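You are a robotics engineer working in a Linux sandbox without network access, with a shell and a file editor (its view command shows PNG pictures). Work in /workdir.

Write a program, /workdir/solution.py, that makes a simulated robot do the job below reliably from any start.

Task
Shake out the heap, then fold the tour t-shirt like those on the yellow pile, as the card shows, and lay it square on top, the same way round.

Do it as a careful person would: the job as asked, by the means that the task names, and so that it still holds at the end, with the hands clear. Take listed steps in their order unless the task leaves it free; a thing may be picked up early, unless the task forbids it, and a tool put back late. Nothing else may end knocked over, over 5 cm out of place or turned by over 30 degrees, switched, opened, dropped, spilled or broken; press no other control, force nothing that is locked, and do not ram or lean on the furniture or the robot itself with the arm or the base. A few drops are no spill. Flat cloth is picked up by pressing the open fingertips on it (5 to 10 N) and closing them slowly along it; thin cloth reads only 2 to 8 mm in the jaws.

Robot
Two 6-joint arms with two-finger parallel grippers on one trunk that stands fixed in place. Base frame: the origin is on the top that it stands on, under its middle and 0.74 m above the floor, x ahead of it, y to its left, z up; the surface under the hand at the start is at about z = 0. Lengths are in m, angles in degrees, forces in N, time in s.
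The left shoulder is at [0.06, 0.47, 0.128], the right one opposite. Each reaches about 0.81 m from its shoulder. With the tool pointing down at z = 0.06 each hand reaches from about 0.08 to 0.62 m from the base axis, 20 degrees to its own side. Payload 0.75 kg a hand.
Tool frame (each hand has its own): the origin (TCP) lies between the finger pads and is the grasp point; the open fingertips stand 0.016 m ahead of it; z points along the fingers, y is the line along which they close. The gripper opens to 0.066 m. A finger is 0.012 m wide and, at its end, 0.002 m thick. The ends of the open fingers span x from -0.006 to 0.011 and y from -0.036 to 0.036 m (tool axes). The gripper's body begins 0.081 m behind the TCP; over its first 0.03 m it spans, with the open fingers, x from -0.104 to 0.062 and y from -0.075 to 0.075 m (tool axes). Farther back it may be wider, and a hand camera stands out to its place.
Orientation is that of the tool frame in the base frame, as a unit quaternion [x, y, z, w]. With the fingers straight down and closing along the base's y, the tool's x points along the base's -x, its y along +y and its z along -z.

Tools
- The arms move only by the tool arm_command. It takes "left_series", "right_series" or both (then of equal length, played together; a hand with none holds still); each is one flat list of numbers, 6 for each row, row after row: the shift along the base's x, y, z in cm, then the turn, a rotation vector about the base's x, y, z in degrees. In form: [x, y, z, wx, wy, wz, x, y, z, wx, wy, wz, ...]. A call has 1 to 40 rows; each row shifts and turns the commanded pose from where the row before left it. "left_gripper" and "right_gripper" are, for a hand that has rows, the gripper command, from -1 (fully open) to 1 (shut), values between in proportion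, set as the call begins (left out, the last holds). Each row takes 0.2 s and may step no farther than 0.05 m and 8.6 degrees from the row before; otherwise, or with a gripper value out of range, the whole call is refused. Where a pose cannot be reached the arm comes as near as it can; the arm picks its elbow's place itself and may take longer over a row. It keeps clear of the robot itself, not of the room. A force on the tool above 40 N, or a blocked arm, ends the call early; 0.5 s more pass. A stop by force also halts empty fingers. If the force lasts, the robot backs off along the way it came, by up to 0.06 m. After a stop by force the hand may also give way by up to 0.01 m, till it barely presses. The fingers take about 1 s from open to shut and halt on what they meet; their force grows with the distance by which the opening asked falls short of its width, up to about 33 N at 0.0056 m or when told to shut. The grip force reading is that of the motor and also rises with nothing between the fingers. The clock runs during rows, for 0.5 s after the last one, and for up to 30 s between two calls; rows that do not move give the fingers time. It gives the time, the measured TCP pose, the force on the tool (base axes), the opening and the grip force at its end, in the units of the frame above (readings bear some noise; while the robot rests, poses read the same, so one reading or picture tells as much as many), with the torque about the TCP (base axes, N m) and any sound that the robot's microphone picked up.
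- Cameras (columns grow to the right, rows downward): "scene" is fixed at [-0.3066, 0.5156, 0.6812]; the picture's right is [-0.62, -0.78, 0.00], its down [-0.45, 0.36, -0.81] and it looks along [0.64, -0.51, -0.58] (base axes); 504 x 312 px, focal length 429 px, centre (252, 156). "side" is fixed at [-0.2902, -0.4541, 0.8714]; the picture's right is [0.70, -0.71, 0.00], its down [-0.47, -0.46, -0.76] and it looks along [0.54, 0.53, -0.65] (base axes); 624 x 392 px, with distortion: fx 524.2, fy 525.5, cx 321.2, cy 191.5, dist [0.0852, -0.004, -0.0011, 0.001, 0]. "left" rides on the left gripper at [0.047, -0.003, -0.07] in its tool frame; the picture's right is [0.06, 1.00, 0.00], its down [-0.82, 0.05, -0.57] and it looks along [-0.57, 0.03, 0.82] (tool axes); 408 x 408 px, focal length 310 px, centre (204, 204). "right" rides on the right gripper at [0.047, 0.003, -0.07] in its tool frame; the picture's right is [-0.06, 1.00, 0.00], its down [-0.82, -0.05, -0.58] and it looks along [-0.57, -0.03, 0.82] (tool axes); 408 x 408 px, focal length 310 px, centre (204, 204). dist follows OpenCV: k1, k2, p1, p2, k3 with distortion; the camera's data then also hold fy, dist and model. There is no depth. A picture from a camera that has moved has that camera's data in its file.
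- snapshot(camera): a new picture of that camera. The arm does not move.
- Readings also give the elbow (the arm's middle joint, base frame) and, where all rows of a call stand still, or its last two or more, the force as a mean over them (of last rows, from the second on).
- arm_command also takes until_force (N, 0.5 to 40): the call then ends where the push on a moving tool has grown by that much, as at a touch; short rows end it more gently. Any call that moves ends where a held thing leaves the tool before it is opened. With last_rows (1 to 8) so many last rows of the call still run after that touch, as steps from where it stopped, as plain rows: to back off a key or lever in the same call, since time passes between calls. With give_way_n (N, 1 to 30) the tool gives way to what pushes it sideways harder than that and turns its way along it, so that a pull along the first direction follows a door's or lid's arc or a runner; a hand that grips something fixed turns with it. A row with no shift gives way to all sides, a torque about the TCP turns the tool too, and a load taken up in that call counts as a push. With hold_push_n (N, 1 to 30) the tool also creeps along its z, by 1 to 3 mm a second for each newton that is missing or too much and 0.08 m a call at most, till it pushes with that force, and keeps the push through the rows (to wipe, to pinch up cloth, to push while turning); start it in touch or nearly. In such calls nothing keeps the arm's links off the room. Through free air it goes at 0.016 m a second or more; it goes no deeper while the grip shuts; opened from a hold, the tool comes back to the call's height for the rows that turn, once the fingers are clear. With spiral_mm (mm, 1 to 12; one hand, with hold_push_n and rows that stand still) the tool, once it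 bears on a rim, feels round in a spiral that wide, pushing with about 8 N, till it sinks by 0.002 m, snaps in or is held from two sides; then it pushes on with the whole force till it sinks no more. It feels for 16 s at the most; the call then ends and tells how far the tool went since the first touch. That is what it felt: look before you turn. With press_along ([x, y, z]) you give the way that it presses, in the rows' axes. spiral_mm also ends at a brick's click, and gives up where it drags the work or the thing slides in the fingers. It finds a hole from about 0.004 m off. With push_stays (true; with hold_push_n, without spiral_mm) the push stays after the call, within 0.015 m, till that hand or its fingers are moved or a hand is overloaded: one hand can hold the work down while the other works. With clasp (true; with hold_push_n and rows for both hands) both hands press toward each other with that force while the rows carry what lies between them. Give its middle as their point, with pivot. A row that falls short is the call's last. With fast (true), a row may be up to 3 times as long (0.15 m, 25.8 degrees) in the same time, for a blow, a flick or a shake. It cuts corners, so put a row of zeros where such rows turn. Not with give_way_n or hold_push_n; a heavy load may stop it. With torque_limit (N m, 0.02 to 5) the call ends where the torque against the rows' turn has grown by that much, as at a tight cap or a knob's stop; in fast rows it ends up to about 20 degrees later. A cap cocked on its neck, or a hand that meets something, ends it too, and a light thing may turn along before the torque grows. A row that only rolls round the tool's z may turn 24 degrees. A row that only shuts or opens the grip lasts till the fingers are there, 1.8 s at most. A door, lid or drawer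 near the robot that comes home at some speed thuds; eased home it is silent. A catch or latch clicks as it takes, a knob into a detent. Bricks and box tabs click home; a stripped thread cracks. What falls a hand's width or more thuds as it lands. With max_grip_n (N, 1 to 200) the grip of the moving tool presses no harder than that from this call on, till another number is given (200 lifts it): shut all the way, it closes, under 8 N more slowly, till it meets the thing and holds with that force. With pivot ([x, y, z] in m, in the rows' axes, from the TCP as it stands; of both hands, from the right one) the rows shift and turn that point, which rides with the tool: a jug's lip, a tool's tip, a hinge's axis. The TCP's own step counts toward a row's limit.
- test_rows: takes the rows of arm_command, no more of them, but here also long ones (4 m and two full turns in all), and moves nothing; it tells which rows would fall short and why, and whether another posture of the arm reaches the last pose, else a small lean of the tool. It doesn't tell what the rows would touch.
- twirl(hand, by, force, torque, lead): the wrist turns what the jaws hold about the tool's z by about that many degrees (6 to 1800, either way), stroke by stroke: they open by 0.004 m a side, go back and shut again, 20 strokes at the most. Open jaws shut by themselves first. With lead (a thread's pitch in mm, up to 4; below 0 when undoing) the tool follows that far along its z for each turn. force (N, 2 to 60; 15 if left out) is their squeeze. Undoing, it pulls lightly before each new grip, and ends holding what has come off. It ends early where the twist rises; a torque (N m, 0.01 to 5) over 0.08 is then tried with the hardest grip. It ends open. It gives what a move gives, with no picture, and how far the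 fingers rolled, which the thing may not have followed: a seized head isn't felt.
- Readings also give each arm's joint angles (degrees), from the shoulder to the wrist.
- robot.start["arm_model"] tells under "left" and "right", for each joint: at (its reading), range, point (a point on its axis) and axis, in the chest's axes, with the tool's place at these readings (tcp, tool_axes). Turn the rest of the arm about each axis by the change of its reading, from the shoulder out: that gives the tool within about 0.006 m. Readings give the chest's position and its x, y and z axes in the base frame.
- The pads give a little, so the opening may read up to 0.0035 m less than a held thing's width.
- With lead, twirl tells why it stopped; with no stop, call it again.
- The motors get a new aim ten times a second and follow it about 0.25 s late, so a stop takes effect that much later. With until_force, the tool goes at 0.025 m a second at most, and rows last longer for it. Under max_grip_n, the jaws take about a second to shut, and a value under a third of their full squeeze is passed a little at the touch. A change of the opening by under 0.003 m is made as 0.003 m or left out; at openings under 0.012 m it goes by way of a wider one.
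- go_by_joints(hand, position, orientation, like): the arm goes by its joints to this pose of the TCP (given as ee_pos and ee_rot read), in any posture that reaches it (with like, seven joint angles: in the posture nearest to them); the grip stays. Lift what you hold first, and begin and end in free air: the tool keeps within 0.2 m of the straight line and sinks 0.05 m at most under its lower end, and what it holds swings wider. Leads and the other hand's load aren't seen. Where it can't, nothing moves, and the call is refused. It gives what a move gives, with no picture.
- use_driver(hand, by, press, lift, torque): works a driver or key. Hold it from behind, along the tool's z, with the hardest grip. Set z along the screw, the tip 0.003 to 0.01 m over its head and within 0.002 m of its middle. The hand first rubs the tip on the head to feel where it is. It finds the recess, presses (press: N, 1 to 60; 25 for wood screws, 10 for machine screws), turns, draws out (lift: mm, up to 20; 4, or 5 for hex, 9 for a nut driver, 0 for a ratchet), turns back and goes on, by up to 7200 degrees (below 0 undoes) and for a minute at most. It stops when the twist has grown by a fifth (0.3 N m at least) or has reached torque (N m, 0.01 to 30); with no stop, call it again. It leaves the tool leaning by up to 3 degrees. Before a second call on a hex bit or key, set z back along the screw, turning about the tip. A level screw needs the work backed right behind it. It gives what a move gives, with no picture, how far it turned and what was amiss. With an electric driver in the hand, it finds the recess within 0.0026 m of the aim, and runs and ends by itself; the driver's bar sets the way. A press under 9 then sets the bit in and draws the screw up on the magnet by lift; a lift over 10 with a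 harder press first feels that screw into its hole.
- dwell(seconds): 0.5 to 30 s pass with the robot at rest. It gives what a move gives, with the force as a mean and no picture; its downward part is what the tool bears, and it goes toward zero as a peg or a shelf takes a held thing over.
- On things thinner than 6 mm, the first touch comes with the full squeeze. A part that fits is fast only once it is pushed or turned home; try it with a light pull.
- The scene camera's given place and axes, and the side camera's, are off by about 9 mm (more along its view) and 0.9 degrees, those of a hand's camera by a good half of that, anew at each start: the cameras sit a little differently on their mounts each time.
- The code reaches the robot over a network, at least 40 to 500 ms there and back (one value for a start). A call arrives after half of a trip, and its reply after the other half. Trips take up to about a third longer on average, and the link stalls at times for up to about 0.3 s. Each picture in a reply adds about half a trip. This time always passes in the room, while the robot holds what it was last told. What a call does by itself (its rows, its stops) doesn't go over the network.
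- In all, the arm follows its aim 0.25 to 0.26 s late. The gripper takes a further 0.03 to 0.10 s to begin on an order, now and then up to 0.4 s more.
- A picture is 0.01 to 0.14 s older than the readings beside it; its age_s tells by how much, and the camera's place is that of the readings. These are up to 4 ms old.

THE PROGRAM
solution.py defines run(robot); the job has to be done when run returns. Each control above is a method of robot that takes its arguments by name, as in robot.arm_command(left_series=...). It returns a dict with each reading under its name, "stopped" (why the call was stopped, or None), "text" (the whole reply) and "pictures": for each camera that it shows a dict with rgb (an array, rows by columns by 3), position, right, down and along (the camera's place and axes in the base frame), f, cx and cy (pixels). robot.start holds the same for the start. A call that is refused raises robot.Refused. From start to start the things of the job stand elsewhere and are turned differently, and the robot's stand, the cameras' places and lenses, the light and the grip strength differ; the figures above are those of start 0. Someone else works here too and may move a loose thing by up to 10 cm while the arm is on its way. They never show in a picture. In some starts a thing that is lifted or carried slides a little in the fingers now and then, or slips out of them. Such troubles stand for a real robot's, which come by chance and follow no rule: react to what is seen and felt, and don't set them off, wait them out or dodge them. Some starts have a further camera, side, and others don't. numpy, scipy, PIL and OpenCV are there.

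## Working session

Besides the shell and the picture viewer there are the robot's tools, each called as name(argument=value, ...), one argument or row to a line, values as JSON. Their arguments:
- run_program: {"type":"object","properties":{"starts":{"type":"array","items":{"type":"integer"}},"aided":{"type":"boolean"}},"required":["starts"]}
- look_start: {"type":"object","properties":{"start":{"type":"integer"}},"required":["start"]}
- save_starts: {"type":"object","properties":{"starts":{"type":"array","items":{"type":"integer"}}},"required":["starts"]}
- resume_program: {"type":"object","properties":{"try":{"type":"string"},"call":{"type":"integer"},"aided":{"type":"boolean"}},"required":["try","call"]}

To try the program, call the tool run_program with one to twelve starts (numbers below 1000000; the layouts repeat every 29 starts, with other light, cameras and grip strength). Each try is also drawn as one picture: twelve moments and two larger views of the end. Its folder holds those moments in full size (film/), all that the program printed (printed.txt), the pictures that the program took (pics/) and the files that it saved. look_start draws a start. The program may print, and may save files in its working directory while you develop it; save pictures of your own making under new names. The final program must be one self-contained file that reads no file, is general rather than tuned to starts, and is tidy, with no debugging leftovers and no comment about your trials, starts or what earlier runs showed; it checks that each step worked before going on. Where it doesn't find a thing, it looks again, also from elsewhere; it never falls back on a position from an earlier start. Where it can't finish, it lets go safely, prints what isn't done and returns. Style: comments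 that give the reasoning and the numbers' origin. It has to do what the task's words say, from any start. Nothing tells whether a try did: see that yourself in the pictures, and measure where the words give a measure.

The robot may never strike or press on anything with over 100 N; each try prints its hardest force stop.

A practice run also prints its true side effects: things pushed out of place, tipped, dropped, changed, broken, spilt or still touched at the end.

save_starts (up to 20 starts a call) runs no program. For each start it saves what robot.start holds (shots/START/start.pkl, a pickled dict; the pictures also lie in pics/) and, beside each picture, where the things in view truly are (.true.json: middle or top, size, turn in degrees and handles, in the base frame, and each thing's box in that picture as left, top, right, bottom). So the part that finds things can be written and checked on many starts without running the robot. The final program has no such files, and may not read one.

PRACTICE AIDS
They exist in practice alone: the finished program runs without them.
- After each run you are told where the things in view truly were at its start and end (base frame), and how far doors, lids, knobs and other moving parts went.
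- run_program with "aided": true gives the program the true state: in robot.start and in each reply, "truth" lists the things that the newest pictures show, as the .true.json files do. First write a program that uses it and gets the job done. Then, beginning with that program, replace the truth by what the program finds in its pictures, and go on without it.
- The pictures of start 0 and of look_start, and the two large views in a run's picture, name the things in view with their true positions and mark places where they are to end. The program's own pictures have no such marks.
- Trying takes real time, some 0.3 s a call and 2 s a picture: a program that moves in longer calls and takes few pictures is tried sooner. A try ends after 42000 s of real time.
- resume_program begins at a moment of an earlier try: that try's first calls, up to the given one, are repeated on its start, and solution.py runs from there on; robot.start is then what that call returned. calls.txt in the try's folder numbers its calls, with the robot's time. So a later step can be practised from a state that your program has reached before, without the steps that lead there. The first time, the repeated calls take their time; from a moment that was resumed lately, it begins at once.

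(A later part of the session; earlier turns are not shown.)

```bash
cd /workdir; cat src/60_hands.py src/70_job.py
```

```text
# ---------------------------------------------------------------- pinching

PRESS = 0.003       # aiming this far under the table makes the soft joints press with 5 to 10 N
RELEASE = 0.03      # wider open, low fingers would drag the cloth apart
CORNER_GRIP, CORNER_OPENING = 0.024, 0.034


class Spot:
    """A pinch: one fingertip lands on the cloth at inner, the other one the opening farther outward.

    The closing line may be skewed from that heading by the angles given, at a cost. The outer
    fingertip comes down to the height, and the inner one stays higher by the cloth's thickness.
    """

    def __init__(self, inner, outward, opening, skews, height=0.0, thickness=0.0):
        self.inner, self.outward, self.opening = np.asarray(inner, float), outward, opening
        self.skews, self.height, self.thickness = skews, height, thickness
        self.unroll = 0.0      # by how much the wrist will have to roll back afterwards

    def choices(self, room, hand):
        """Poses for the pinch with their cost, best first.

        Both fingertips have to bear, so the tool is free to lean about its closing line only.
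        """
        found = []
        for skew in self.skews:
            middle = at(self.inner + toward(self.outward + skew) * self.opening / 2, self.height)
            tilt = turn(at(toward(self.outward + skew + 90), 0) * np.degrees(self.thickness / self.opening))
            for flip in (-90, 90):
                upright = tilt @ rz(self.outward + skew + flip) @ DOWN
                for lean in range(-42, 43, 6):
                    pose = touching(hand, middle, turn(upright[:, 1] * lean) @ upright, self.opening)
                    reached = abs(pose[5]) < 166 and beyond(hand, pose) == 0 and not cramped(hand, pose)
                    if reached and room.gap({hand: pose}) > room.MARGIN:
                        later = abs(pose[5] + skew - self.unroll)
                        winding = 0.05 * (abs(pose[5]) + later) + max(later - 160, 0)
                        found.append((abs(skew) + lean**2 / 30 + winding, pose))
        return sorted(found, key=lambda f: f[0])


def edge_spot(point, outward, grip, thickness, height=0.0):
    """A pinch across a straight edge, which lifts all its plies as a small flap and leaves no lasting crease.

    One fingertip lands by grip inside the edge, the other one clear of it.
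    """
    return Spot(point - toward(outward) * grip, outward, min(grip + 0.01, FULL_OPENING), range(-50, 51, 10),
                height, thickness)


def corner_spot(tip, pointing, line=None):
    """A pinch across the edge at a corner; at best square to the line to the other hand, if that is given."""
    outward = pointing if line is None else pointing + wrap(2 * (line + 90 - pointing)) / 2
    skews = [s for s in range(-165, 166, 15) if abs(outward + s - pointing) <= 75]
    return Spot(tip - CORNER_GRIP * toward(pointing), outward, CORNER_OPENING, skews)


def bound_for(spots, ends):
    """Tell the spots of both hands where they will be carried to."""
    turned = wrap(heading(ends["left"] - ends["right"]) - heading(spots["left"].inner - spots["right"].inner))
    for hand, spot in spots.items():
        spot.unroll = turned - bearing(hand, ends[hand]) + bearing(hand, spot.inner)
    return spots


def pinch_poses(room, spots):
    """The best poses for one hand's spot or both hands' spots, or None if there are none."""
    options = [[(cost, h, pose, room.balls(h, pose)) for cost, pose in s.choices(room, h)] for h, s in spots.items()]
    for choice in sorted(itertools.product(*options), key=lambda c: sum(option[0] for option in c)):
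        if room.between(*(option[3] for option in choice)) > room.MARGIN:
            return {hand: pose for _, hand, pose, _ in choice}
    return None


def backward_lean(hand, point, way, most):
    """The lean that points the fingers as far back from a heading as the arm reaches; leaning across it helps."""
    local = rz(bearing(hand, point))[:2, :2]
    across = toward(way + 90) * np.sign(toward(way + 90) @ local[:, 0])
    leans = [side * across - back * toward(way) for back in range(most, -46, -5) for side in (0, ACROSS / 2, ACROSS)]
    return next((lean for lean in leans if beyond(hand, place(point + TIP * UP, *(lean @ local)), 3) == 0), leans[-1])


ACROSS = 30


class Hands:
    """Pinching cloth, carrying it and letting it go."""

    def __init__(self, arms):
        self.arms = arms
        self.pinched, self.held = {}, {}      # the poses and the fingertips' places at the last pinch

    def pinch(self, spots):
        """Press the open fingertips on the cloth and shut them; a hand with no spot keeps out of the way."""
        arms = self.arms
        poses = pinch_poses(arms.room, spots)
        if poses is None:
            raise Trouble("the cloth is out of reach")
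        move, above = arms.move(), raised(poses, 0.09)
        if len(poses) == 2 and length(poses["left"][:2] - poses["right"][:2]) < 0.27:
            # A rolling wrist trails the rest of its arm, so the hands finish rolling well apart.
            move.to({h: p + np.r_[0.05 * unit(p[:2] - above[OTHER[h]][:2]), 0.03, 0, 0, 0] for h, p in above.items()})
            move.wait(2 * ROW).to(above, rows=2)
        else:
            move.to({**{h: PARK[h] for h in HANDS if not arms.holds(h)}, **above})
        move.straight(raised(poses, 0.012), 2).straight(raised(poses, 0.001 - PRESS), 1).wait(ROW)
        if move.run({h: s.opening for h, s in spots.items()}):
            raise Missed("a hand met something on its way to the cloth")
        # The fingers need 0.3 s to begin and shut at their full opening a second; meanwhile they sink on.
        seconds = 0.3 + max(s.opening for s in spots.values()) / FULL_OPENING
        arms.move().straight(raised(poses, -PRESS - 0.0005), round(seconds / ROW)).run({h: 0 for h in spots})
        self.pinched = dict(arms.pose)
        self.held = {h: (p[:3] + TIP * axes_of(h, p)[:, 2])[:2] for h, p in self.pinched.items()}
        if not all(map(arms.holds, spots)):
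            raise Missed("a pinch came up empty")

    def check(self, *hands):
        if self.arms.reply["stopped"] or not all(map(self.arms.holds, hands)):
            raise Trouble(self.arms.reply["stopped"] or "the cloth has slipped out")

    def skew(self, hand, line):
        """By how much the closing line at the pinch was off square to a heading."""
        return wrap(2 * (heading(axes_of(hand, self.pinched[hand])[:, 1]) - line - 90)) / 2

    def carrying(self, hand, xy, z, turned=0.0, lean=(0.0, 0.0)):
        """The pose with the fingertips at xy and z, turned by so much since the pinch.

        lean is the way in which the fingers point, seen from above, times their angle from upright.
        """
        first = self.pinched[hand]
        roll = np.clip(first[5] + bearing(hand, xy) - bearing(hand, first) - turned, -165, 165)
        pose = eased(hand, place(at(xy, z + TIP), *(lean @ rz(bearing(hand, xy))[:2, :2]), roll))
        pose[:3] += TIP * (-UP - axes_of(hand, pose)[:, 2])
        return pose

    def pair(self, centre, way, span, z, tilt=0.0, leans=(0.0, 0.0), squared=1.0):
        """Poses for both hands, the left one lying toward way from the right one and higher by tilt.

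        The share squared of the pinches' skew is rolled out, so that the jaws lie flat on hanging cloth.
        """
        line, half = heading(self.held["left"] - self.held["right"]), np.sqrt(span**2 - tilt**2) * toward(way) / 2
        return {h: self.carrying(h, centre + k * half, z + k * tilt / 2,
                                 wrap(way - line) - squared * self.skew(h, line), lean)
                for h, k, lean in zip(HANDS, (1, -1), np.broadcast_to(leans, (2, 2)))}

    def let_go(self, hands=HANDS, sweep=None):
        """Open a little and draw the fingers back off the cloth; a sweep before that unrolls the flap they held."""
        arms = self.arms
        low = [h for h in hands if arms.pose[h][2] < 0.14 or arms.opening[h] == 0]
        if low:
            move = arms.move().wait(ROW)
            if sweep is not None:
                move.wait(ROW).by(sweep, low, rows=2)
            move.to({h: move.last[h][:3] - 0.05 * axes_of(h, arms.pose[h])[:, 2] for h in low}, rows=2)
            move.by(UP * 0.07, low, rows=1).run({h: max(arms.opening[h], RELEASE) for h in low})
# --------------------------------------------------------------------- job

# Poses from which the two hand cameras together see all of the table between pile, card and edge.
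LOOK = {"left": place((0.37, 0.31, 0.49), 38, -9, -162), "right": place((0.18, -0.04, 0.48), 48, 24, 148)}
LEFT_LOOK = place((0.22, 0.26, 0.55), 46, -18, -153)      # the most that the left one sees alone
PARK = {"left": place((0.35, 0.42, 0.3), roll=-90), "right": place((0.28, -0.33, 0.3), roll=90)}
# Views of the table with much lean and roll between them, which the calibration needs.
SURVEY = {"left": [place((0.3, 0.3, 0.25), -20), place((0.33, 0.1, 0.22), -10), place((0.33, 0.1, 0.22), roll=-80),
                   place((0.2, 0.2, 0.42), 30, 0, -165), place((0.45, 0.44, 0.42), 35, 0, -165), LOOK["left"]],
          "right": [place((0.3, -0.35, 0.25), -20), place((0.3, -0.2, 0.22), -10), place((0.3, -0.2, 0.22), roll=80),
                    place((0.33, -0.17, 0.42), 30, 0, 165), place((0.1, -0.22, 0.42), 30, 0, 165), LOOK["right"]]}


class OutOfSight(Trouble):
    """No cloth lies on the table beside the pile."""


class Job:
    """The robot's arms, eyes and hands, and what they have found on the table."""

    def __init__(self, robot):
        self.arms = Arms(robot)
        self.eyes, self.hands = Eyes(self.arms), Hands(self.arms)
        self.table = None

    def survey(self):
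        """Calibrate, and find the pile, the card, the free table and the heap."""
        pictures = []
        for poses in zip(*SURVEY.values()):
            self.arms.move().to(dict(zip(HANDS, poses))).run()
            pictures += self.eyes.snap(*HANDS)
        fixed = self.eyes.snap(*self.eyes.fixed)
        self.fit = self.arms.calibration.fit(pictures + fixed)
        self.arms.update_poses()
        self.eyes.learn_wood(pictures + fixed)
        top = self.eyes.top(pictures)
        # The pile covers more of the table than the heap does, and shows its print.
        places = [GRID[mask].mean(axis=0) for mask in patches(top.yellow) if area(mask) > 0.015]
        self.table = Table(self.find_pile(places), top)
        self.arms.room = self.table.room
        return self.shirt_in(pictures)

    def find_pile(self, places):
        """Look at each place from two sides, and from two more if need be."""
        for xy in places:
            pictures = []
            for picture in self.views_of(xy):
                pictures.append(picture)
                try:
                    return Pile(self.eyes, pictures)
                except Trouble:
                    continue
        raise Trouble("the pile is not found")

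    def shirt_in(self, pictures):
        top = self.eyes.top(pictures)
        found = patches(top.yellow & ~self.table.pile.mask(0.015))
        if not found or area(found[0]) < 0.002:
            raise OutOfSight("the shirt is not in sight")
        return Patch(found[0], top)

    def look(self):
        """Let go and look at the shirt from above."""
        self.hands.let_go()
        self.arms.move().to(LOOK).run({h: FULL_OPENING for h in HANDS})
        return self.shirt_in(self.eyes.snap(*HANDS))

    def look_past_right_hand(self):
        """Let go with the left hand only, and look at the shirt with its camera."""
        self.hands.let_go(["left"])
        self.arms.move().to({"left": LEFT_LOOK}).run({"left": FULL_OPENING})
        return self.shirt_in(self.eyes.snap("left", *self.eyes.fixed))

    def views_of(self, xy):
        """Pictures of a place on the pile by the right hand's camera, from one side after the other."""
        for shift in ((0.08, 0.02), (-0.06, 0.0), (0.02, 0.08), (0.06, -0.06)):
            pose = viewing("right", at(xy + shift, 0.38), at(xy, 0.04), 160)
            self.arms.move().to({"left": PARK["left"], "right": pose}).run({"right": FULL_OPENING})
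            yield self.eyes.snap("right")[0]
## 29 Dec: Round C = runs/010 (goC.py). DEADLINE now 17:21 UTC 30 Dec
```

```bash
cd /workdir; cat src/72_spread.py src/74_fold.py src/76_run.py
```

```text
# --------------------------------------------------------------- spreading

# Of each side of the shirt, the right hand takes the hem corner and the left hand the sleeve tip.
CORNER = {"right": HEM, "left": SLEEVE}
OUTWARD = {"right": toward(-45), "left": toward(13)}
# Laying down by two hands, row by row: the share of the way that is made, and the height as a share
# of the hanging length. The hands come straight down till the cloth's lower end lies on the table,
# and then go forward about as fast as they sink, so that it is neither dragged nor piled up.
LAYING = np.array([[0, 1.21], [0, 1.11], [0, 1.01], [0, 0.91], [0.08, 0.835], [0.17, 0.76], [0.25, 0.68], [0.33, 0.61],
                   [0.42, 0.53], [0.5, 0.455], [0.58, 0.395], [0.67, 0.335], [0.75, 0.27], [0.83, 0.21], [0.92, 0.15],
                   [1, 0.09], [1, 0.025]])
LAY_FIRST, LAY_TILT, LAY_LEAN, LAY_TURN = (0.04, 0.12, 104), 0.03, 0, 1.5
SIDE_PULL = 0.02


class Spread:
    """What is seen of the shirt: how its flat part lies, and how well its corners show."""

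    def __init__(self, patch, guess=None):
        self.patch = patch
        self.lie = SHIRT.refined(guess, patch) if guess else SHIRT.fitted(patch, range(0, 360, 4))
        self.misses = SHIRT.misses(self.lie, patch)[0]
        self.matched = SHIRT.matched(self.lie, patch)
        # A heap comes to 0.4 at most by this count, a shirt that lies half open to 0.55 at least.
        self.recognised = SHIRT.likeness(self.lie, patch) + 2.5 * area(patch.mask) > 0.5
        inked = ~patch.top.yellow & patch.mask & (length(GRID - self.lie.place(PRINT)) < 0.07)
        self.face_up = area(inked) > 0.002      # the disc covers 0.005 square metres
        self.tips, self.showing = {}, {}
        for key in itertools.product(HANDS, (1, -1)):
            self.tips[key], self.showing[key] = self.corner(*key)

    def corner(self, hand, side):
        """The tip that stands for a corner, and from 0 to 1 how near its place and how square it is."""
        due = self.lie.place(CORNER[hand] * (side, 1))
        tip = self.patch.tip_toward(self.lie.axes @ (OUTWARD[hand] * (side, 1)), due, 0.09)
        if tip is None:
            return due, 0.0
        return tip, np.exp(-(length(tip - due) / 0.06)**2) * self.patch.squareness(tip)

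    def miss_near(self, uv, within):
        """How far the cloth's edge is from the pattern's, on average round a place of the pattern."""
        return self.misses[length(SHIRT.points - uv) < within].mean()

    def flat(self):
        """Collar and hem lie straight, as they will show or be pinched; the corners can still be drawn out."""
        return (area(self.patch.mask) > 0.9 * cv2.contourArea(SHIRT.corners.astype(np.float32))
                and self.miss_near((0, SHIRT_LENGTH), 0.13) < 0.009 and self.miss_near((0, 0), 0.1) < 0.014
                and min(self.showing.values()) > 0.35)

    def spot(self, hand, side, line=None):
        tip = self.tips[hand, side]
        return corner_spot(tip, self.patch.outward_at(tip), line)

    def seam_spot(self, side):
        """A spot on the shoulder seam, from which the opposite hem corner is by far the farthest point."""
        edge = self.patch.nearest_to(self.lie.place(SEAM * (side, 1)))
        return corner_spot(edge, self.patch.outward_at(edge))


class Spreader:
    """Gets the shirt from a heap to lying flat and face down."""

    def __init__(self, job):
        self.job, self.arms, self.hands, self.table = job, job.arms, job.hands, job.table
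        self.laid = []      # where the hands were when they last laid the shirt down
        self.progress = []      # how much of the outline matched, step by step, since the last fresh start
        self.turned = False

    def free_x(self, y, gap):
        """How far ahead a thing may be at y if it is to keep this gap from the card."""
        xs = np.arange(0.36, 0.62, 0.005)
        blocked = sample(self.table.space, np.c_[xs, np.full(len(xs), y)]) < 0
        return (xs[blocked.argmax()] if blocked.any() else xs[-1]) - gap

    def trail(self, far, goals=None):
        """Hang the shirt from the left hand, shake it and lay it down in a long trail toward +y."""
        first = np.array([min(0.33, self.free_x(0, 0.16)), -0.06])
        way = np.array([first[0] + 0.03, far]) - first
        roll = np.clip(self.arms.pose["left"][5], -120, 0)
        move = self.arms.move().by(UP * 0.07, ["left"], CALM)
        move.to({"left": place(at(first, 0.57), 40, 0, roll), "right": PARK["right"]})
        for _ in range(2):
            move.by(-UP * 0.13, ["left"], rows=1).by(UP * 0.13, ["left"], rows=1)
        move.wait(2 * ROW).to({"left": place(at(first + 0.15 * way, 0.42), 30, 0, roll)})
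        move.to({"left": place(at(first + 0.5 * way, 0.2), 0, 0, roll)})
        move.to({"left": at(first + 0.87 * way, 0.07), **(goals or {})}).to({"left": at(first + way, 0.035)}, CALM).run()
        self.hands.check("left")
        self.laid = [self.arms.pose["left"][:2]]

    def shake_out(self, xy, height):
        """Take the heap in the middle with wide open fingers, and shake it."""
        self.hands.pinch({"left": Spot(xy - (FULL_OPENING / 2, 0), 0, FULL_OPENING, range(-30, 31, 15), height)})
        self.trail(0.44)

    def take_back(self, height):
        """Lift a badly laid shirt off the pile by the part that lies nearest to the left arm."""
        pile = self.table.pile
        spots = [Spot(pile.lie.place((u, 0.06)), heading(pile.lie.axes[:, 1]), 0.045, range(-90, 91, 15), height)
                 for u in (-0.05, 0, 0.05)]
        spot = min(spots, key=lambda s: length(s.inner - SHOULDER["left"][:2]))
        self.hands.pinch({"left": spot})
        self.arms.move().by(UP * 0.3, ["left"], CALM).run()
        self.trail(0.44)

    def hang(self, span, depth, squared):
        """Hang the shirt, depth long, from both hands and shake it."""
        hands = self.hands
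        high, line = np.array([0.32, 0.11 if squared else 0.15]), hands.held["left"] - hands.held["right"]
        move = self.arms.move().by(UP * 0.07, speed=CALM)
        move.to(hands.pair((high + hands.held["right"] + line / 2) / 2, 88 + wrap(heading(line) - 88) / 3,
                           min(span, length(line)), 0.6 * depth, squared=squared))
        move.to(hands.pair(high, 88, span, 1.14 * depth, squared=squared))
        for _ in range(2):
            move.by(-UP * 0.1, rows=1).by(UP * 0.1, rows=1)
        move.wait(3 * ROW).run()
        hands.check(*HANDS)

    def lay(self, span, depth, first, last, squared):
        """Lay the hanging shirt down; first and last are the middle between the hands and their line's heading."""
        move = self.arms.move()
        for k, (made, height) in enumerate(LAYING):
            turned = min(made * (1 + LAY_TURN * (1 - made)), 1)
            x, y, way = np.add(first, np.subtract(last, first) * (made, made, turned))
            move.to(self.hands.pair(np.array([x, y]), way, span, height * depth, LAY_TILT * min(height, 1) * squared,
                                    np.array([-LAY_LEAN * made, 0]), squared), rows=1 if k else 5)
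        move.run()
        self.hands.check(*HANDS)
        self.laid = [self.arms.pose[h][:2] for h in HANDS]

    def stretch(self, spot):
        """Hang the shirt from one spot, and take the corner that hung lowest with the right hand."""
        self.hands.pinch({"left": spot})
        far, view = 0.52, viewing("right", np.array([0.32, -0.14, 0.28]), np.array([0.33, 0.03, 0]), -35)
        for _ in range(2):
            self.trail(far, {"right": view})
            cone = self.job.shirt_in(self.job.eyes.snap("right"))
            tip = cone.farthest_from(self.arms.pose["left"][:2])
            spot = corner_spot(tip, cone.outward_at(tip))
            if spot.choices(self.arms.room, "right"):
                break
            far -= tip[1] - 0.05      # the shirt is still bunched, and its trail short
        self.hands.pinch({"right": spot})
        self.lay_by_diagonal()

    def lay_by_diagonal(self):
        """Laid down from a diagonal, the shirt shows the sleeve that is on the side of the held hem corner."""
        held = self.hands.held
        span = min(length(held["left"] - held["right"]) + 0.015, length(SLEEVE + HEM * (1, -1)) - 2 * CORNER_GRIP)
        last = np.array([min(0.42, self.free_x(-0.05, 0.085)), -0.05]) + span / 2 * toward(82)
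        self.hang(span, 0.33, 0)
        self.lay(span, 0.33, (0.16, 0.14, 78), (*last, 82), 0)
        self.progress = []
        # If it is the right hand that has the hem corner, it keeps it, and the left takes that sleeve.
        seen = Spread(self.job.look_past_right_hand())
        for side in (1, -1):
            spot = self.side_spots(seen, side)["left"]
            near = length(seen.lie.place(HEM * (side, 1)) - self.arms.pose["right"][:2]) < 0.09
            if seen.recognised and near and seen.showing["left", side] > 0.2 and spot.choices(self.arms.room, "left"):
                self.progress.append(seen.matched)
                self.hands.pinch({"left": spot})
                return self.lay_by_side()

    def side_ends(self):
        """Where the fingertips are when the shirt has been laid out by its far side."""
        return {h: self.table.layout.place(CORNER[h] - CORNER_GRIP * OUTWARD[h]) for h in HANDS}

    def side_spots(self, seen, side):
        line = heading(seen.tips["left", side] - seen.tips["right", side])
        return bound_for({h: seen.spot(h, side, line) for h in HANDS}, self.side_ends())

    def lay_by_side(self):
        ends, held = self.side_ends(), self.hands.held
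        line = ends["left"] - ends["right"]
        span = min(length(held["left"] - held["right"]) + SIDE_PULL, length(line) + 0.006)
        self.hang(span, SLEEVE[0] + HEM[0], 1)
        self.lay(span, SLEEVE[0] + HEM[0], LAY_FIRST, (*(ends["right"] + line / 2), heading(line)), 1)
        self.hands.let_go(onward=-15)

    def by_a_side(self, seen):
        """Lay the shirt out again by the side whose corners show best, if one does."""
        gains = [seen.matched - m for m in self.progress]
        if len(gains) > 3 and gains[-4] < 0.1:
            return False
        # The side that is held ends as side 1, so the shirt turns over when it is held by side -1.
        # That is wanted when the print is up, and worth a try when the last step gained nothing.
        stuck = bool(gains) and abs(gains[-1]) < 0.12 and not self.turned
        wanted = -1 if seen.face_up or stuck else 1
        worth = {s: seen.showing["right", s] * np.sqrt(seen.showing["left", s]) for s in (1, -1)}
        for side in sorted(worth, key=lambda s: -worth[s] * ((3 if stuck else 1.7) if s == wanted else 1)):
            spots = self.side_spots(seen, side)
            if worth[side] > 0.3 and pinch_poses(self.arms.room, spots):
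                self.progress.append(seen.matched)
                self.turned = side < 0
                self.hands.pinch(spots)
                self.lay_by_side()
                return True
        return False

    def by_a_diagonal(self, seen):
        """Take a clean hem corner and the opposite sleeve."""
        for side in sorted((1, -1), key=lambda s: -seen.showing["right", s]):
            spots = {"right": seen.spot("right", side), "left": seen.spot("left", -side)}
            if (seen.showing["right", side] > 0.65 and seen.showing["left", -side] > 0.3
                    and pinch_poses(self.arms.room, spots)):
                self.hands.pinch(spots)
                self.lay_by_diagonal()
                return True
        return False

    def by_a_shoulder(self, seen):
        misses = {s: seen.miss_near(SEAM * (s, 1), 0.05) for s in (1, -1)}
        for side in sorted(misses, key=misses.get):
            spot = seen.seam_spot(side)
            if misses[side] < 0.022 and spot.choices(self.arms.room, "left"):
                self.stretch(spot)
                return True
        return False

    def by_a_tip(self, patch):
        """What hung lowest when the shirt was last held is a corner."""
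        held = np.linspace(self.laid[0], self.laid[-1], 20) if self.laid else [patch.centre]
        for tip in patch.edge[np.argsort(-cKDTree(held).query(patch.edge)[0])][::10]:
            spot = corner_spot(tip, patch.outward_at(tip))
            if spot.choices(self.arms.room, "left"):
                return self.stretch(spot)
        raise Trouble("the shirt is out of reach")

    def step(self, seen):
        """One step toward flat, by the shortest way that what is seen allows."""
        if not (seen.recognised and (self.by_a_side(seen) or self.by_a_diagonal(seen) or self.by_a_shoulder(seen))):
            self.by_a_tip(seen.patch)
# ----------------------------------------------------------------- folding

TAPER = 0.020       # each side is folded in this much more at the hem, where a narrow flap would spring back
SIDE_LOOP = {"right": -0.005, "left": 0.01}   # cloth that a fold's rounding takes up
HEM_SHORT = 0.018   # the hem is to end this far below the collar, so that it can't show
HEM_GRIP = 0.024
COLLAR_Y = 0.11     # the right hand can pinch the bundle upright up to here
DRAG_HEIGHT, DRAG_LOSS = 0.2, 0.074     # dragged from so high, the sagging strip spans so much less than its length
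FOLD_LEAN, HEM_LEAN, STACK_LEAN = 45, 20, 45
BUNDLE_BITE, BUNDLE_U, STACK_COMB = 0.022, 0.062, False


class Folder:
    """Folds the flat shirt as the card shows."""

    def __init__(self, job):
        self.job, self.arms, self.hands, self.table = job, job.arms, job.hands, job.table
        self.half = self.table.pile.width / 2
        self.strip = Shape([(self.half - TAPER, 0), (self.half, 0.455), *COLLAR])

    def half_at(self, v):
        return self.half - TAPER * (1 - v / 0.455)

    def fold_side(self, seen, side):
        """Take hem corner and sleeve tip, draw them out, and carry them in an arc to their mirror images in the fold."""
        hands, lie = self.hands, seen.lie
        if min(seen.showing[h, side] for h in HANDS) < 0.2:
            raise Trouble("a corner of the shirt does not show")
        hands.pinch({h: seen.spot(h, side, lie.way) for h in HANDS})
        first, ways, normal = {}, {}, unit((0.455, -TAPER))
        for hand in HANDS:
            # The tip that is seen lies 5 mm inside the pattern's, as the cloth's corners are rounded.
            due = CORNER[hand] - 0.005 * OUTWARD[hand]
            first[hand] = hands.held[hand] + lie.place(due * (side, 1)) - seen.tips[hand, side]
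            inner = due - CORNER_GRIP * OUTWARD[hand]
            mirrored = inner - normal * (2 * (inner - (self.half_at(0), 0)) @ normal - SIDE_LOOP[hand])
            ways[hand] = lie.place(mirrored * (side, 1)) - first[hand]
        move = self.arms.move()
        for angle in np.linspace(0, np.pi, 10):
            made = (1 - np.cos(angle)) / 2
            move.to({h: hands.carrying(h, first[h] + made * way, 0.012 + 0.36 * length(way) * np.sin(angle),
                                       -2 * made * hands.skew(h, lie.way), -unit(way) * FOLD_LEAN * made)
                     for h, way in ways.items()}, rows=1 if angle else 2)
        move.run()
        hands.check(*HANDS)
        hands.let_go(onward=lie.way + 90 * side)

    def side_misses(self, lie, patch, side):
        """How far a folded side lies outside its line, at five places along it."""
        u, v = lie.local(patch.points).T
        return np.array([np.max(side * u[abs(v - at_v) < 0.04], initial=0) - self.half_at(at_v + 0.02)
                         for at_v in np.arange(0.05, 0.45, 0.09)])

    def fold_sides(self, seen):
        """The near side goes first: drawing it out takes up what slack the laying has left."""
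        for side in SIDES:
            self.fold_side(seen, side)
            seen = Spread(self.job.look(), seen.lie)
            misses = self.side_misses(seen.lie, seen.patch, side)
            if misses.max() > 0.025 or misses.min() < -0.025:
                raise Trouble("a side is not folded along its line")
        return self.strip.refined(seen.lie, seen.patch), seen.patch

    def collar_goal(self, lie):
        """Where along the strip the collar is to be drawn: toward the right arm, as far as the pile allows."""
        v = SHIRT_LENGTH - (lie.place((0, SHIRT_LENGTH))[1] - COLLAR_Y) / lie.axes[1, 1]
        across = np.linspace(-self.half, self.half, 9)
        while v < SHIRT_LENGTH / 2 and sample(self.table.space, lie.place(
                np.c_[across, np.full(9, v - self.table.pile.length - 0.012)])).min() < 0:
            v += 0.005
        return v

    def fold_hem(self, lie, patch):
        """Draw the strip back by its hem till the right hand can reach the collar, then fold it in half."""
        hands = self.hands
        u, v = lie.local(patch.points).T
        spots = {}
        for hand, side in zip(HANDS, (-1, 1)):
            across = side * ((side * u[v < 0.05]).max() - 0.028)
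            end = v[abs(u - across) < 0.01].min()
            spots[hand] = edge_spot(lie.place((across, end)), lie.way + 180, HEM_GRIP)
        hands.pinch(spots)
        inner = lie.local([spots[h].inner for h in HANDS])
        middle, span = inner[:, 0].mean(), length(inner[0] - inner[1])
        top = self.collar_goal(lie)
        back, last = top - (SHIRT_LENGTH - HEM_GRIP) + DRAG_LOSS, top - HEM_SHORT - HEM_GRIP
        fold = top - SHIRT_LENGTH / 2

        def pair(v, z, lean=0.0):
            return hands.pair(lie.place((middle, v)), lie.way + 90, span, z, lean=-lean * lie.axes[:, 1])

        move = self.arms.move().to(pair(0.01, 0.06), CALM).to(pair(0.3 * back, 0.85 * DRAG_HEIGHT), CALM)
        move.to(pair(back, DRAG_HEIGHT), CALM).run()
        hands.check(*HANDS)
        self.dragged()
        move = self.arms.move().to(pair(fold, 0.19), CALM)
        for angle in np.linspace(0, np.pi / 2, 8)[1:]:
            move.to(pair(fold + (last - fold) * np.sin(angle)**1.3, 0.018 + 0.172 * np.cos(angle)**1.3,
                         HEM_LEAN * np.sin(angle)), rows=1)
        move.run()
        hands.check(*HANDS)
        hands.let_go(onward=lie.way)
        return Lie(lie.place((0, top)), lie.way)

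    def dragged(self):
        pass

    def bundle_in(self, patch, guess):
        """The bundle's lie, from the middle of its collar edge, and its length."""
        v = guess.local(patch.points)[:, 1]
        top, bottom = np.percentile(v, (99.7, 0.5))
        shape = Shape([(self.half - TAPER / 2, bottom - top), (self.half, -0.017), (0.063, 0), (0.025, -0.013)])
        return shape.fitted(patch, [guess.way + a for a in range(-12, 13, 4)]), top - bottom

    def stack(self, lie, size):
        """Lift the bundle by its collar end, and lay it on the pile fold first, which turns it over."""
        hands, pile = self.hands, self.table.pile
        # The longer the bundle is, the farther the hem lies from the collar; the pinch has to take both.
        grip = np.clip(2 * (size - 0.233) + BUNDLE_BITE, 0.035, 0.056)
        spots = {h: edge_spot(lie.place((side * BUNDLE_U, 0)), lie.way, grip, 60) for h, side in zip(HANDS, (1, -1))}
        hanging, span = size - grip, 2 * BUNDLE_U
        first, last = -size / 2 - 0.015, size / 2 - grip
        hands.pinch(bound_for(spots, {h: pile.lie.place((side * BUNDLE_U, last)) for h, side in zip(HANDS, (-1, 1))}))

        def over_pile(v, z, lean):
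            return hands.pair(pile.lie.place((0, v)), pile.lie.way + 90, span, pile.height + z,
                              lean=-lean * pile.lie.axes[:, 1])

        move = self.arms.move()
        for v, z in ((0.0, 0.05), (-0.35, 0.7 * hanging), (-0.7, hanging + 0.09)):
            move.to(hands.pair(lie.place((0, v * hanging - grip / 2)), lie.way - 90, span, z), CALM)
        move.to(over_pile(0.08, hanging + 0.06, 0), CALM).run()
        hands.check(*HANDS)
        self.dragged()
        move = self.arms.move().to(over_pile(first, hanging + 0.03, STACK_LEAN), CALM)
        move.to(over_pile(first, hanging - 0.012, STACK_LEAN), rows=1)
        for made in np.linspace(0, 1, 9)[1:]:
            move.to(over_pile(first + made * (last - first), 0.022 + (hanging - 0.034) * (1 - made)**0.9, STACK_LEAN),
                    rows=1)
        move.run()
        hands.check(*HANDS)
        hands.let_go(onward=pile.lie.way if STACK_COMB else None)


SIDES = (-1, 1)
# -------------------------------------------------------------- all in turn

MOST_SECONDS = 900


def on_pile(job):
    """How the shirt lies on the pile: its print's offset from the pile's own, and by how much it sticks out."""
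    pile, pictures = job.table.pile, []
    job.arms.move().to({"left": PARK["left"]}).run()
    for picture in job.views_of(pile.lie.origin):
        pictures.append(picture)
        try:
            label = Pile.find_label(job.eyes, pictures)
            break
        except Trouble:
            continue
    else:
        raise Trouble("the print does not show on top")
    u, v = abs(pile.lie.local(job.eyes.top(pictures, label[2] - 0.005).cloth_at(label).points)).max(axis=0)
    return np.r_[pile.lie.local(label[:2]) - pile.lie.local(pile.label[:2]), label[2] - pile.height,
                 u - pile.width / 2, v - pile.length / 2]
```

```bash
cd /workdir/dev; cat goC.py build.py tryB.py f1.py logged.py; cat rl.py r5.py r6.py
```

```text
def profile(x):
    x1,y1,th1,z1,k2,z2,T2,k3,z3,T3,T4,tilt,zend,lean,tn=x
    W=np.array([[0,z1],[k2,z2],[k3,z3],[1,np.clip(zend,.012,.1)]]); W[:,1]=np.clip(W[:,1],.012,.56)/.439; T=np.r_[0,np.cumsum(np.maximum([T2,T3,T4],.2))]
    return dict(LAYING=np.array([[np.interp(t,T,c) for c in W.T] for t in np.arange(0,T[-1]+.19,.2)]+[[1,.025]]),LAY_FIRST=(x1,y1,th1),LAY_TILT=tilt,LAY_LEAN=lean,LAY_TURN=tn)
def P(z1,z2,z3,tilt): return profile([.04,.12,104,z1,0,z2,.8,.5,z3,1.2,1.2,tilt,.04,0,1.5])
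PC,PD,PE,PF=P(.53,.4,.2,.03),P(.5,.36,.19,.1),P(.53,.33,.18,.03),P(.51,.34,.18,.07); NC={'COMB':0}; SC={'STACK_COMB':True}
LANES={0:{**PF},28:{**PD,**NC},21:{**PE,**SC},11:{**PE,'FOLD_LEAN':20,**SC},8:{**PF,**NC,'BUNDLE_BITE':.032},18:{**PD,'STILL_CLOSE':True,'HEM_SHORT':.028},
 3:{**PE,'FOLD_LEAN':20,'BUNDLE_BITE':.032},1:{**PF,**SC,'HEM_SHORT':.028},2:{**PD,'FOLD_LEAN':20,'BUNDLE_U':.05},5:{**PE,**NC,'STACK_LEAN':25},6:{**PD,**SC,'STACK_LEAN':25},23:{**PF,**NC,'FOLD_LEAN':20,'BUNDLE_U':.05}}
def watch(J,R):
    """notes and extra pictures"""
    H,A,E=J.hands,J.arms,J.eyes; pinch,let_go,look,past=H.pinch,H.let_go,J.look,J.look_past_right_hand
    def pinch2(spots):
        R.note('spots',spots={h:vars(s) for h,s in spots.items()})
        try: pinch(spots)
        finally: R.note('pinch',w={h:A.width(h) for h in spots},pose=dict(A.pose))
        if J.stage!='spread': E.snap(*spots)
    def let_go2(hs=HANDS,onward=None):
        if any(A.holds(h) for h in HANDS):
            R.note('release',w={h:A.width(h) for h in HANDS},pose=dict(A.pose)); E.snap(*(HANDS if onward is not None or J.stage!='spread' else ()),*E.fixed[-1:])
        let_go(hs,onward)
    def look2():
        p=look(); E.snap(*E.fixed[-1:]); R.note('look',J.stage,truth=R.truth.get('tour t-shirt')); return p
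    def past2():
        p=past(); R.note('look','keep',truth=R.truth.get('tour t-shirt')); return p
    H.pinch,H.let_go,J.look,J.look_past_right_hand=pinch2,let_go2,look2,past2
    init=Spread.__init__
    def init2(s,*a):
        init(s,*a); R.note('spread',matched=s.matched,rec=s.recognised,up=s.face_up,lie=(s.lie.origin,s.lie.way),area=area(s.patch.mask),showing=s.showing,flat=s.flat())
    Spread.__init__=init2
    for k in('by_a_side','by_a_diagonal','by_a_shoulder','by_a_tip'):
        def w(s,x,f=getattr(Spreader,k),k=k): J.why=k[5:]; return f(s,x)
        setattr(Spreader,k,w)
    p3=H.pinch
    def pinch3(*a):
        if getattr(J,'why',0): R.note('say',J.why); J.why=0
        p3(*a)
    H.pinch=pinch3
    def dragged(s): E.snap(*E.fixed); R.note('look','drag' if J.stage=='hem' else 'hang',truth=R.truth.get('tour t-shirt'),pose=dict(A.pose))
    Folder.dragged=dragged
    fs,sm=Folder.fold_side,Folder.side_misses
    def fs2(s,seen,side): J.stage='side%d'%side; fs(s,seen,side)
    def sm2(s,*a): m=sm(s,*a); R.note('say',(m*1e3).round().astype(int).tolist()); return m
    Folder.fold_side,Folder.side_misses=fs2,sm2
def job(R,tmax=250):
    J=Job(R); J.stage='spread'; heap=J.survey(); p=J.table.pile; watch(J,R)
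    R.note('cal',fit=J.fit,errors=J.arms.calibration.errors,wood=J.eyes.wood)
    R.note('pile',origin=p.lie.origin,way=p.lie.way,size=(p.width,p.length,p.height),layout=(J.table.layout.origin,J.table.layout.way),truth=dict(R.truth),space=J.table.space.astype(np.float16))
    S,D=Spreader(J),Folder(J)
    for z in(.05,.03,.012):
        try: S.shake_out(heap.centre,z); break
        except Trouble as x: R.note('trouble',text=str(x)); heap=J.look()
    for k in range(30):
        try:
            J.stage='spread'; sp=Spread(J.look())
            if sp.face_up or not sp.flat() or abs(wrap(sp.lie.way-J.table.layout.way))>15:
                if R.t>tmax: return
                S.step(sp); continue
            if R.t>tmax+30: return
            S.progress=[]; lie,patch=D.fold_sides(sp); R.note('lie',lie=(lie.origin,lie.way))
            J.stage='hem'; g=D.fold_hem(lie,patch); patch=J.look(); lie,size=D.bundle_in(patch,g); R.note('lie',lie=(lie.origin,lie.way),size=size,guess=(g.origin,g.way)); R.note('say','size %.0f off %.0f'%(size*1e3,1e3*g.local(lie.origin)[1]))
            J.stage='stack'; D.stack(lie,size)
            try: R.note('say',(on_pile(J)*1e3).round().tolist())
            except Trouble as x: R.note('trouble',text=str(x))
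            J.eyes.snap(*J.eyes.fixed); R.note('look','end',truth=R.truth.get('tour t-shirt'))
            if R.t>tmax-40: return
            J.stage='spread'; S.take_back(p.height+.003)
        except Trouble as x: R.note('trouble',text=str(x))
def run(robot):
    import traceback
    cv2.setNumThreads(1)
    R=Logged(robot); R.until=time.time()+140*60; V=LANES[int(os.getcwd().split('start')[-1].split('_')[0])]; globals().update(V); R.note('variant',V=V)
    try: job(R)
    except Exception: R.note('error',text=traceback.format_exc())
# usage: build.py runfile  -> solution.py (dev build)
import glob,sys
s=''.join(open(f).read()+'\n\n' for f in sorted(glob.glob('/workdir/src/[1-8]*.py')))
s+=open('/workdir/dev/logged.py').read()+''.join(open('/workdir/dev/'+f).read() for f in sys.argv[1:])
s='import os\nos.environ.setdefault("OPENBLAS_NUM_THREADS","1")\n'+s
open('/workdir/solution.py','w').write(s); compile(s,'s','exec')
# tryB.py gofile "[starts]" : the dev runner on the stand-in
from ex import *
import lib
def one(n):
    exec(open(sys.argv[1]).read(),vars(lib)); F=Fake(n%29,n//29); params(F,np.random.default_rng(n)); R=Logged(F,'/tmp/f%d.pkl'%n); vars(lib).update(lib.LANES.get(n,{}))
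    try: lib.job(R)
    except Exception: R.note('error',text=traceback.format_exc())
    print(n,F.warn,flush=True)
with mp.Pool(2,maxtasksperchild=1) as p: p.map(one,eval(sys.argv[2]),1)
from ex import *
import lib
def one(a):
    n,V=a if isinstance(a,tuple) else (a,{}); old={k:getattr(lib,k) for k in V}; vars(lib).update(V)
    F=Fake(n%29,n//29,aided=False,flat=((.27,-.05),90,1)); J=fastjob(F); L=J.table.layout; F.c.flat(L.origin,L.way,-1); F.c.run(20); params(F,np.random.default_rng(n)); D=Folder(J); ims=[]; t0=time.time(); log=[]
    def rec(t): ims.append(cv2.resize(quick(F.c,centre=(*F.c.x[:,:2].mean(0),0),sc=420,size=240),(240,240))); cv2.putText(ims[-1],'%d %s'%(n,t),(2,12),0,.42,(255,255,255),1)
    pin=J.hands.pinch
    def pin2(sp):
        pin(sp); log.append('/'.join('%.0f,%.0f'%(J.hands.skew(h,sp[h].outward-90),length(J.arms.pose[h][3:5])) for h in sp))
    J.hands.pinch=pin2; sm=D.side_misses
    def sm2(*a): m=sm(*a); rec(' '.join('%.0f'%x for x in m*1e3)); return m
    D.side_misses=sm2
    try:
        lie,patch=D.fold_sides(Spread(J.look()))
        g=D.fold_hem(lie,patch); patch=J.look(); lie,size=D.bundle_in(patch,g); x=lie.local(F.c.x[:,:2]); rec('len %.0f off %.0f hem %.0f'%(size*1e3,g.local(lie.origin)[1]*1e3,1e3*x[F.c.uv[:,1]<.001,1].mean())); log.append('y%.2f'%g.origin[1])
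        D.stack(lie,size); F.idle(.5); x=J.table.pile.lie.local(F.c.x[:,:2])*1e3; rec('u %.0f %.0f v %.0f %.0f z %.0f'%(x[:,0].min(),x[:,0].max(),x[:,1].min(),x[:,1].max(),F.c.x[:,2].max()*1e3)); log.append((on_pile(J)*1e3).round().astype(int).tolist())
    except Exception as x: log.append([l.strip() for l in traceback.format_exc().split('\n')[-4:]] if not isinstance(x,Trouble) else x); rec('err')
    print(n,'t%.0f'%F.t,{k:v[0] for k,v in F.warn.items()},*log,flush=True); vars(lib).update(old); return (ims+[ims[0]*0]*4)[:4]
if __name__=='__main__': pool(one,eval(sys.argv[1]),12,160)
import os,pickle,time
class Logged:
    """Wraps the robot: every call goes to log.pkl (a stream of pickles)."""
    def __init__(s,robot,path='log.pkl'):
        s.r=robot; s.start=robot.start; s.Refused=robot.Refused; s.f=open(path,'wb'); s.truth={}; s.t=0; s.until=1e18; s.put('start',{},robot.start)
    def put(s,kind,args,r):
        s.t=r.get('time_s',s.t); r=dict(r)
        for t in r.get('truth') or []:
            k=t['name']
            if not(k.startswith('folded') and t['centre'][2]<.02): s.truth[k]=t
        r['pictures']={k:{**p,'rgb':cv2.imencode('.jpg',np.ascontiguousarray(p['rgb']),[1,98,cv2.IMWRITE_JPEG_SAMPLING_FACTOR,cv2.IMWRITE_JPEG_SAMPLING_FACTOR_444])[1]} for k,p in (r.get('pictures') or {}).items()}
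        pickle.dump((kind,s.t,time.time(),args,r),s.f); s.f.flush()
    def note(s,*a,**k):
        pickle.dump(('note',s.t,time.time(),a,k),s.f); s.f.flush()
    def __getattr__(s,name):
        fn=getattr(s.r,name)
        def call(**k):
            if time.time()>s.until: raise TimeoutError('wall')
            r=fn(**k); s.put(name,k,r); return r
        return call
def read_log(path):
    f=open(path,'rb'); o=[]
    while True:
        try: e=pickle.load(f)
        except Exception: return o
        if e[0]!='note':
            for p in e[4]['pictures'].values(): p['rgb']=cv2.imdecode(p['rgb'],1)
        o.append(e)
from lib import *
def L(n,r='007'): return read_log(f'/workdir/runs/{r}_start{n}/log.pkl' if r[0]=='0' else f'/tmp/{r}{n}.pkl')
def lanes(r): return sorted(int(f.split('start')[-1].split('/')[0]) for f in glob.glob(f'/workdir/runs/{r}_start*/log.pkl'))
if __name__=='__main__':
  for n in eval(sys.argv[2]) if len(sys.argv)>2 else lanes(sys.argv[1]):
    G=L(n,sys.argv[1]); o=['== %d wall %.0f min sim %.0f:'%(n,(G[-1][2]-G[0][2])/60,G[-1][1])]
    for k,t,w,a,r in G:
        if k!='note':
            if r.get('stopped'): o.append('STOP(%s)'%r['stopped'][:40])
            if 'out of reach' in r.get('text',''): o.append('REACH')
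            continue
        if a[0]=='cal': o.append('cal(%d,%.2f)'%(r['fit'][0],r['fit'][1]*1e3))
        if a[0]=='pinch': o.append('%.0f:P[%s]'%(t,' '.join('%s%.1f'%(h[0],r['w'][h]*1e3) for h in r['w'])))
        if a[0]=='look' and r['truth']: o.append('L[%s %.2f]'%(a[1][:5] if a[1]!='spread' else '',r['truth'].get('lies_open',-1)))
        if a[0]=='spread': o.append('m%.2f%s'%(r['matched'],'^' if r['up'] else ''))
        if a[0]=='trouble': o.append('T(%s)'%r['text'][:40])
        if a[0]=='say': o.append(str(a[1]))
        if a[0]=='error': o.append('|'.join(r['text'].strip().split('\n')[-4:]))
    print(*o)
# r5.py round "[starts]" : results of side lays (raw top views)
from r3 import *
def topview(s,box=(.62,.53,-.06,-.17),res=.001,z=.004,marks=True):
    x1,y1,x0,y0=box; sh=(int((x1-x0)/res),int((y1-y0)/res)); G=np.stack(np.meshgrid(x1-res*np.arange(sh[0]),y1-res*np.arange(sh[1]),indexing='ij'),-1); tot=np.zeros(sh,np.float32)+1e-9; im=np.zeros(sh+(3,),np.float32)
    for p in s['P']:
        if p.name not in HANDS: continue
        f=lambda a:p.onto(a,np.array([x1,y1,z]),(0,-res,0),(-res,0,0),sh); ex=yellowness(p.rgb)-s['wood'][p.name]
        w=(f(shrink(ex>-.11,3).astype(np.float32))>.99)+1e-4*(f(np.ones(ex.shape,np.float32))>.99); w=w*np.exp(-12*length(G-p.pos[:2])/p.pos[2])*1e6
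        wood=np.median(p.rgb[abs(ex)<.04][:,0]) if (abs(ex)<.04).any() else 150
        im+=w[...,None]*f(p.rgb)*(165/wood); tot+=w
    im=(im/tot[...,None])[...,::-1].clip(0,255).astype(np.uint8).copy(); q=lambda p:(int(round((y1-p[1])/res)),int(round((x1-p[0])/res)))
    if marks and s['tr'] and 'own_corners' in s['tr']:
        for i,c in enumerate(s['tr']['own_corners']+[s['tr']['neck']]): cv2.circle(im,q(c),3,[(0,0,255),(255,0,255),(255,0,0),(255,255,0),(255,255,255)][i],-1)
    if marks:
        for sp in s.get('spots',{}).values(): a,b=tipsof(sp); cv2.line(im,q(a),q(b),(0,160,0),2)
    return im,q
if __name__=='__main__':
    ims=[]
    for n in eval(sys.argv[2]):
        for s in stages(n,sys.argv[1]):
            if s['stage']=='spread' and 'rep' in s and eval(sys.argv[3],{'o':s['tr']['lies_open'],'t':s['t']}):
                im,q=topview(s,res=.0015); cv2.putText(im,'%d t%.0f %.2f'%(n,s['t'],s['tr']['lies_open']),(3,18),0,.7,(255,255,255),2); ims.append(im)
    print(len(ims)); c=int(sys.argv[4]); mont(ims,'/workdir/view/a.jpg',c,min(450,int(2000/c)))
# r6.py round "[starts]" : fold stages, large
from r5 import *
rows=[]
for n in eval(sys.argv[2]):
    S=[s for s in stages(n,sys.argv[1]) if s['stage'] not in('keep','drag','hang')]; i=[j for j,s in enumerate(S) if s['stage']!='spread']
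    if not i: continue
    S=S[i[0]-1:]; S=[s for j,s in enumerate(S) if j+1==len(S) or S[j+1]['stage']!=s['stage']]; row=[]
    for s in S[:5]:
        if s['stage']=='end': c=np.array(s['tr']['centre']); im,q=topview(s,(c[0]+.2,c[1]+.2,c[0]-.2,c[1]-.2),.0008,.052)
        elif s['stage']=='hem': c=np.array(s['tr']['centre']); im,q=topview(s,(c[0]+.2,c[1]+.2,c[0]-.2,c[1]-.2),.0008,.01)
        else: im,q=topview(s,(.6,.47,.0,-.13),.0012)
        if 'lie' in s and s['stage']!='hem':
            for u in(-.103,.103): cv2.line(im,q(s['lie'].place((u,0))),q(s['lie'].place((u,.472))),(255,255,255))
        cv2.putText(im,'%d %s t%.0f'%(n,s['stage'],s['t']),(3,18),0,.7,(255,255,255),2); row.append(im)
    rows.append((row+[row[0]*0]*5)[:5])
mont(sum(rows,[]),'/workdir/view/a.jpg',5,400)
```

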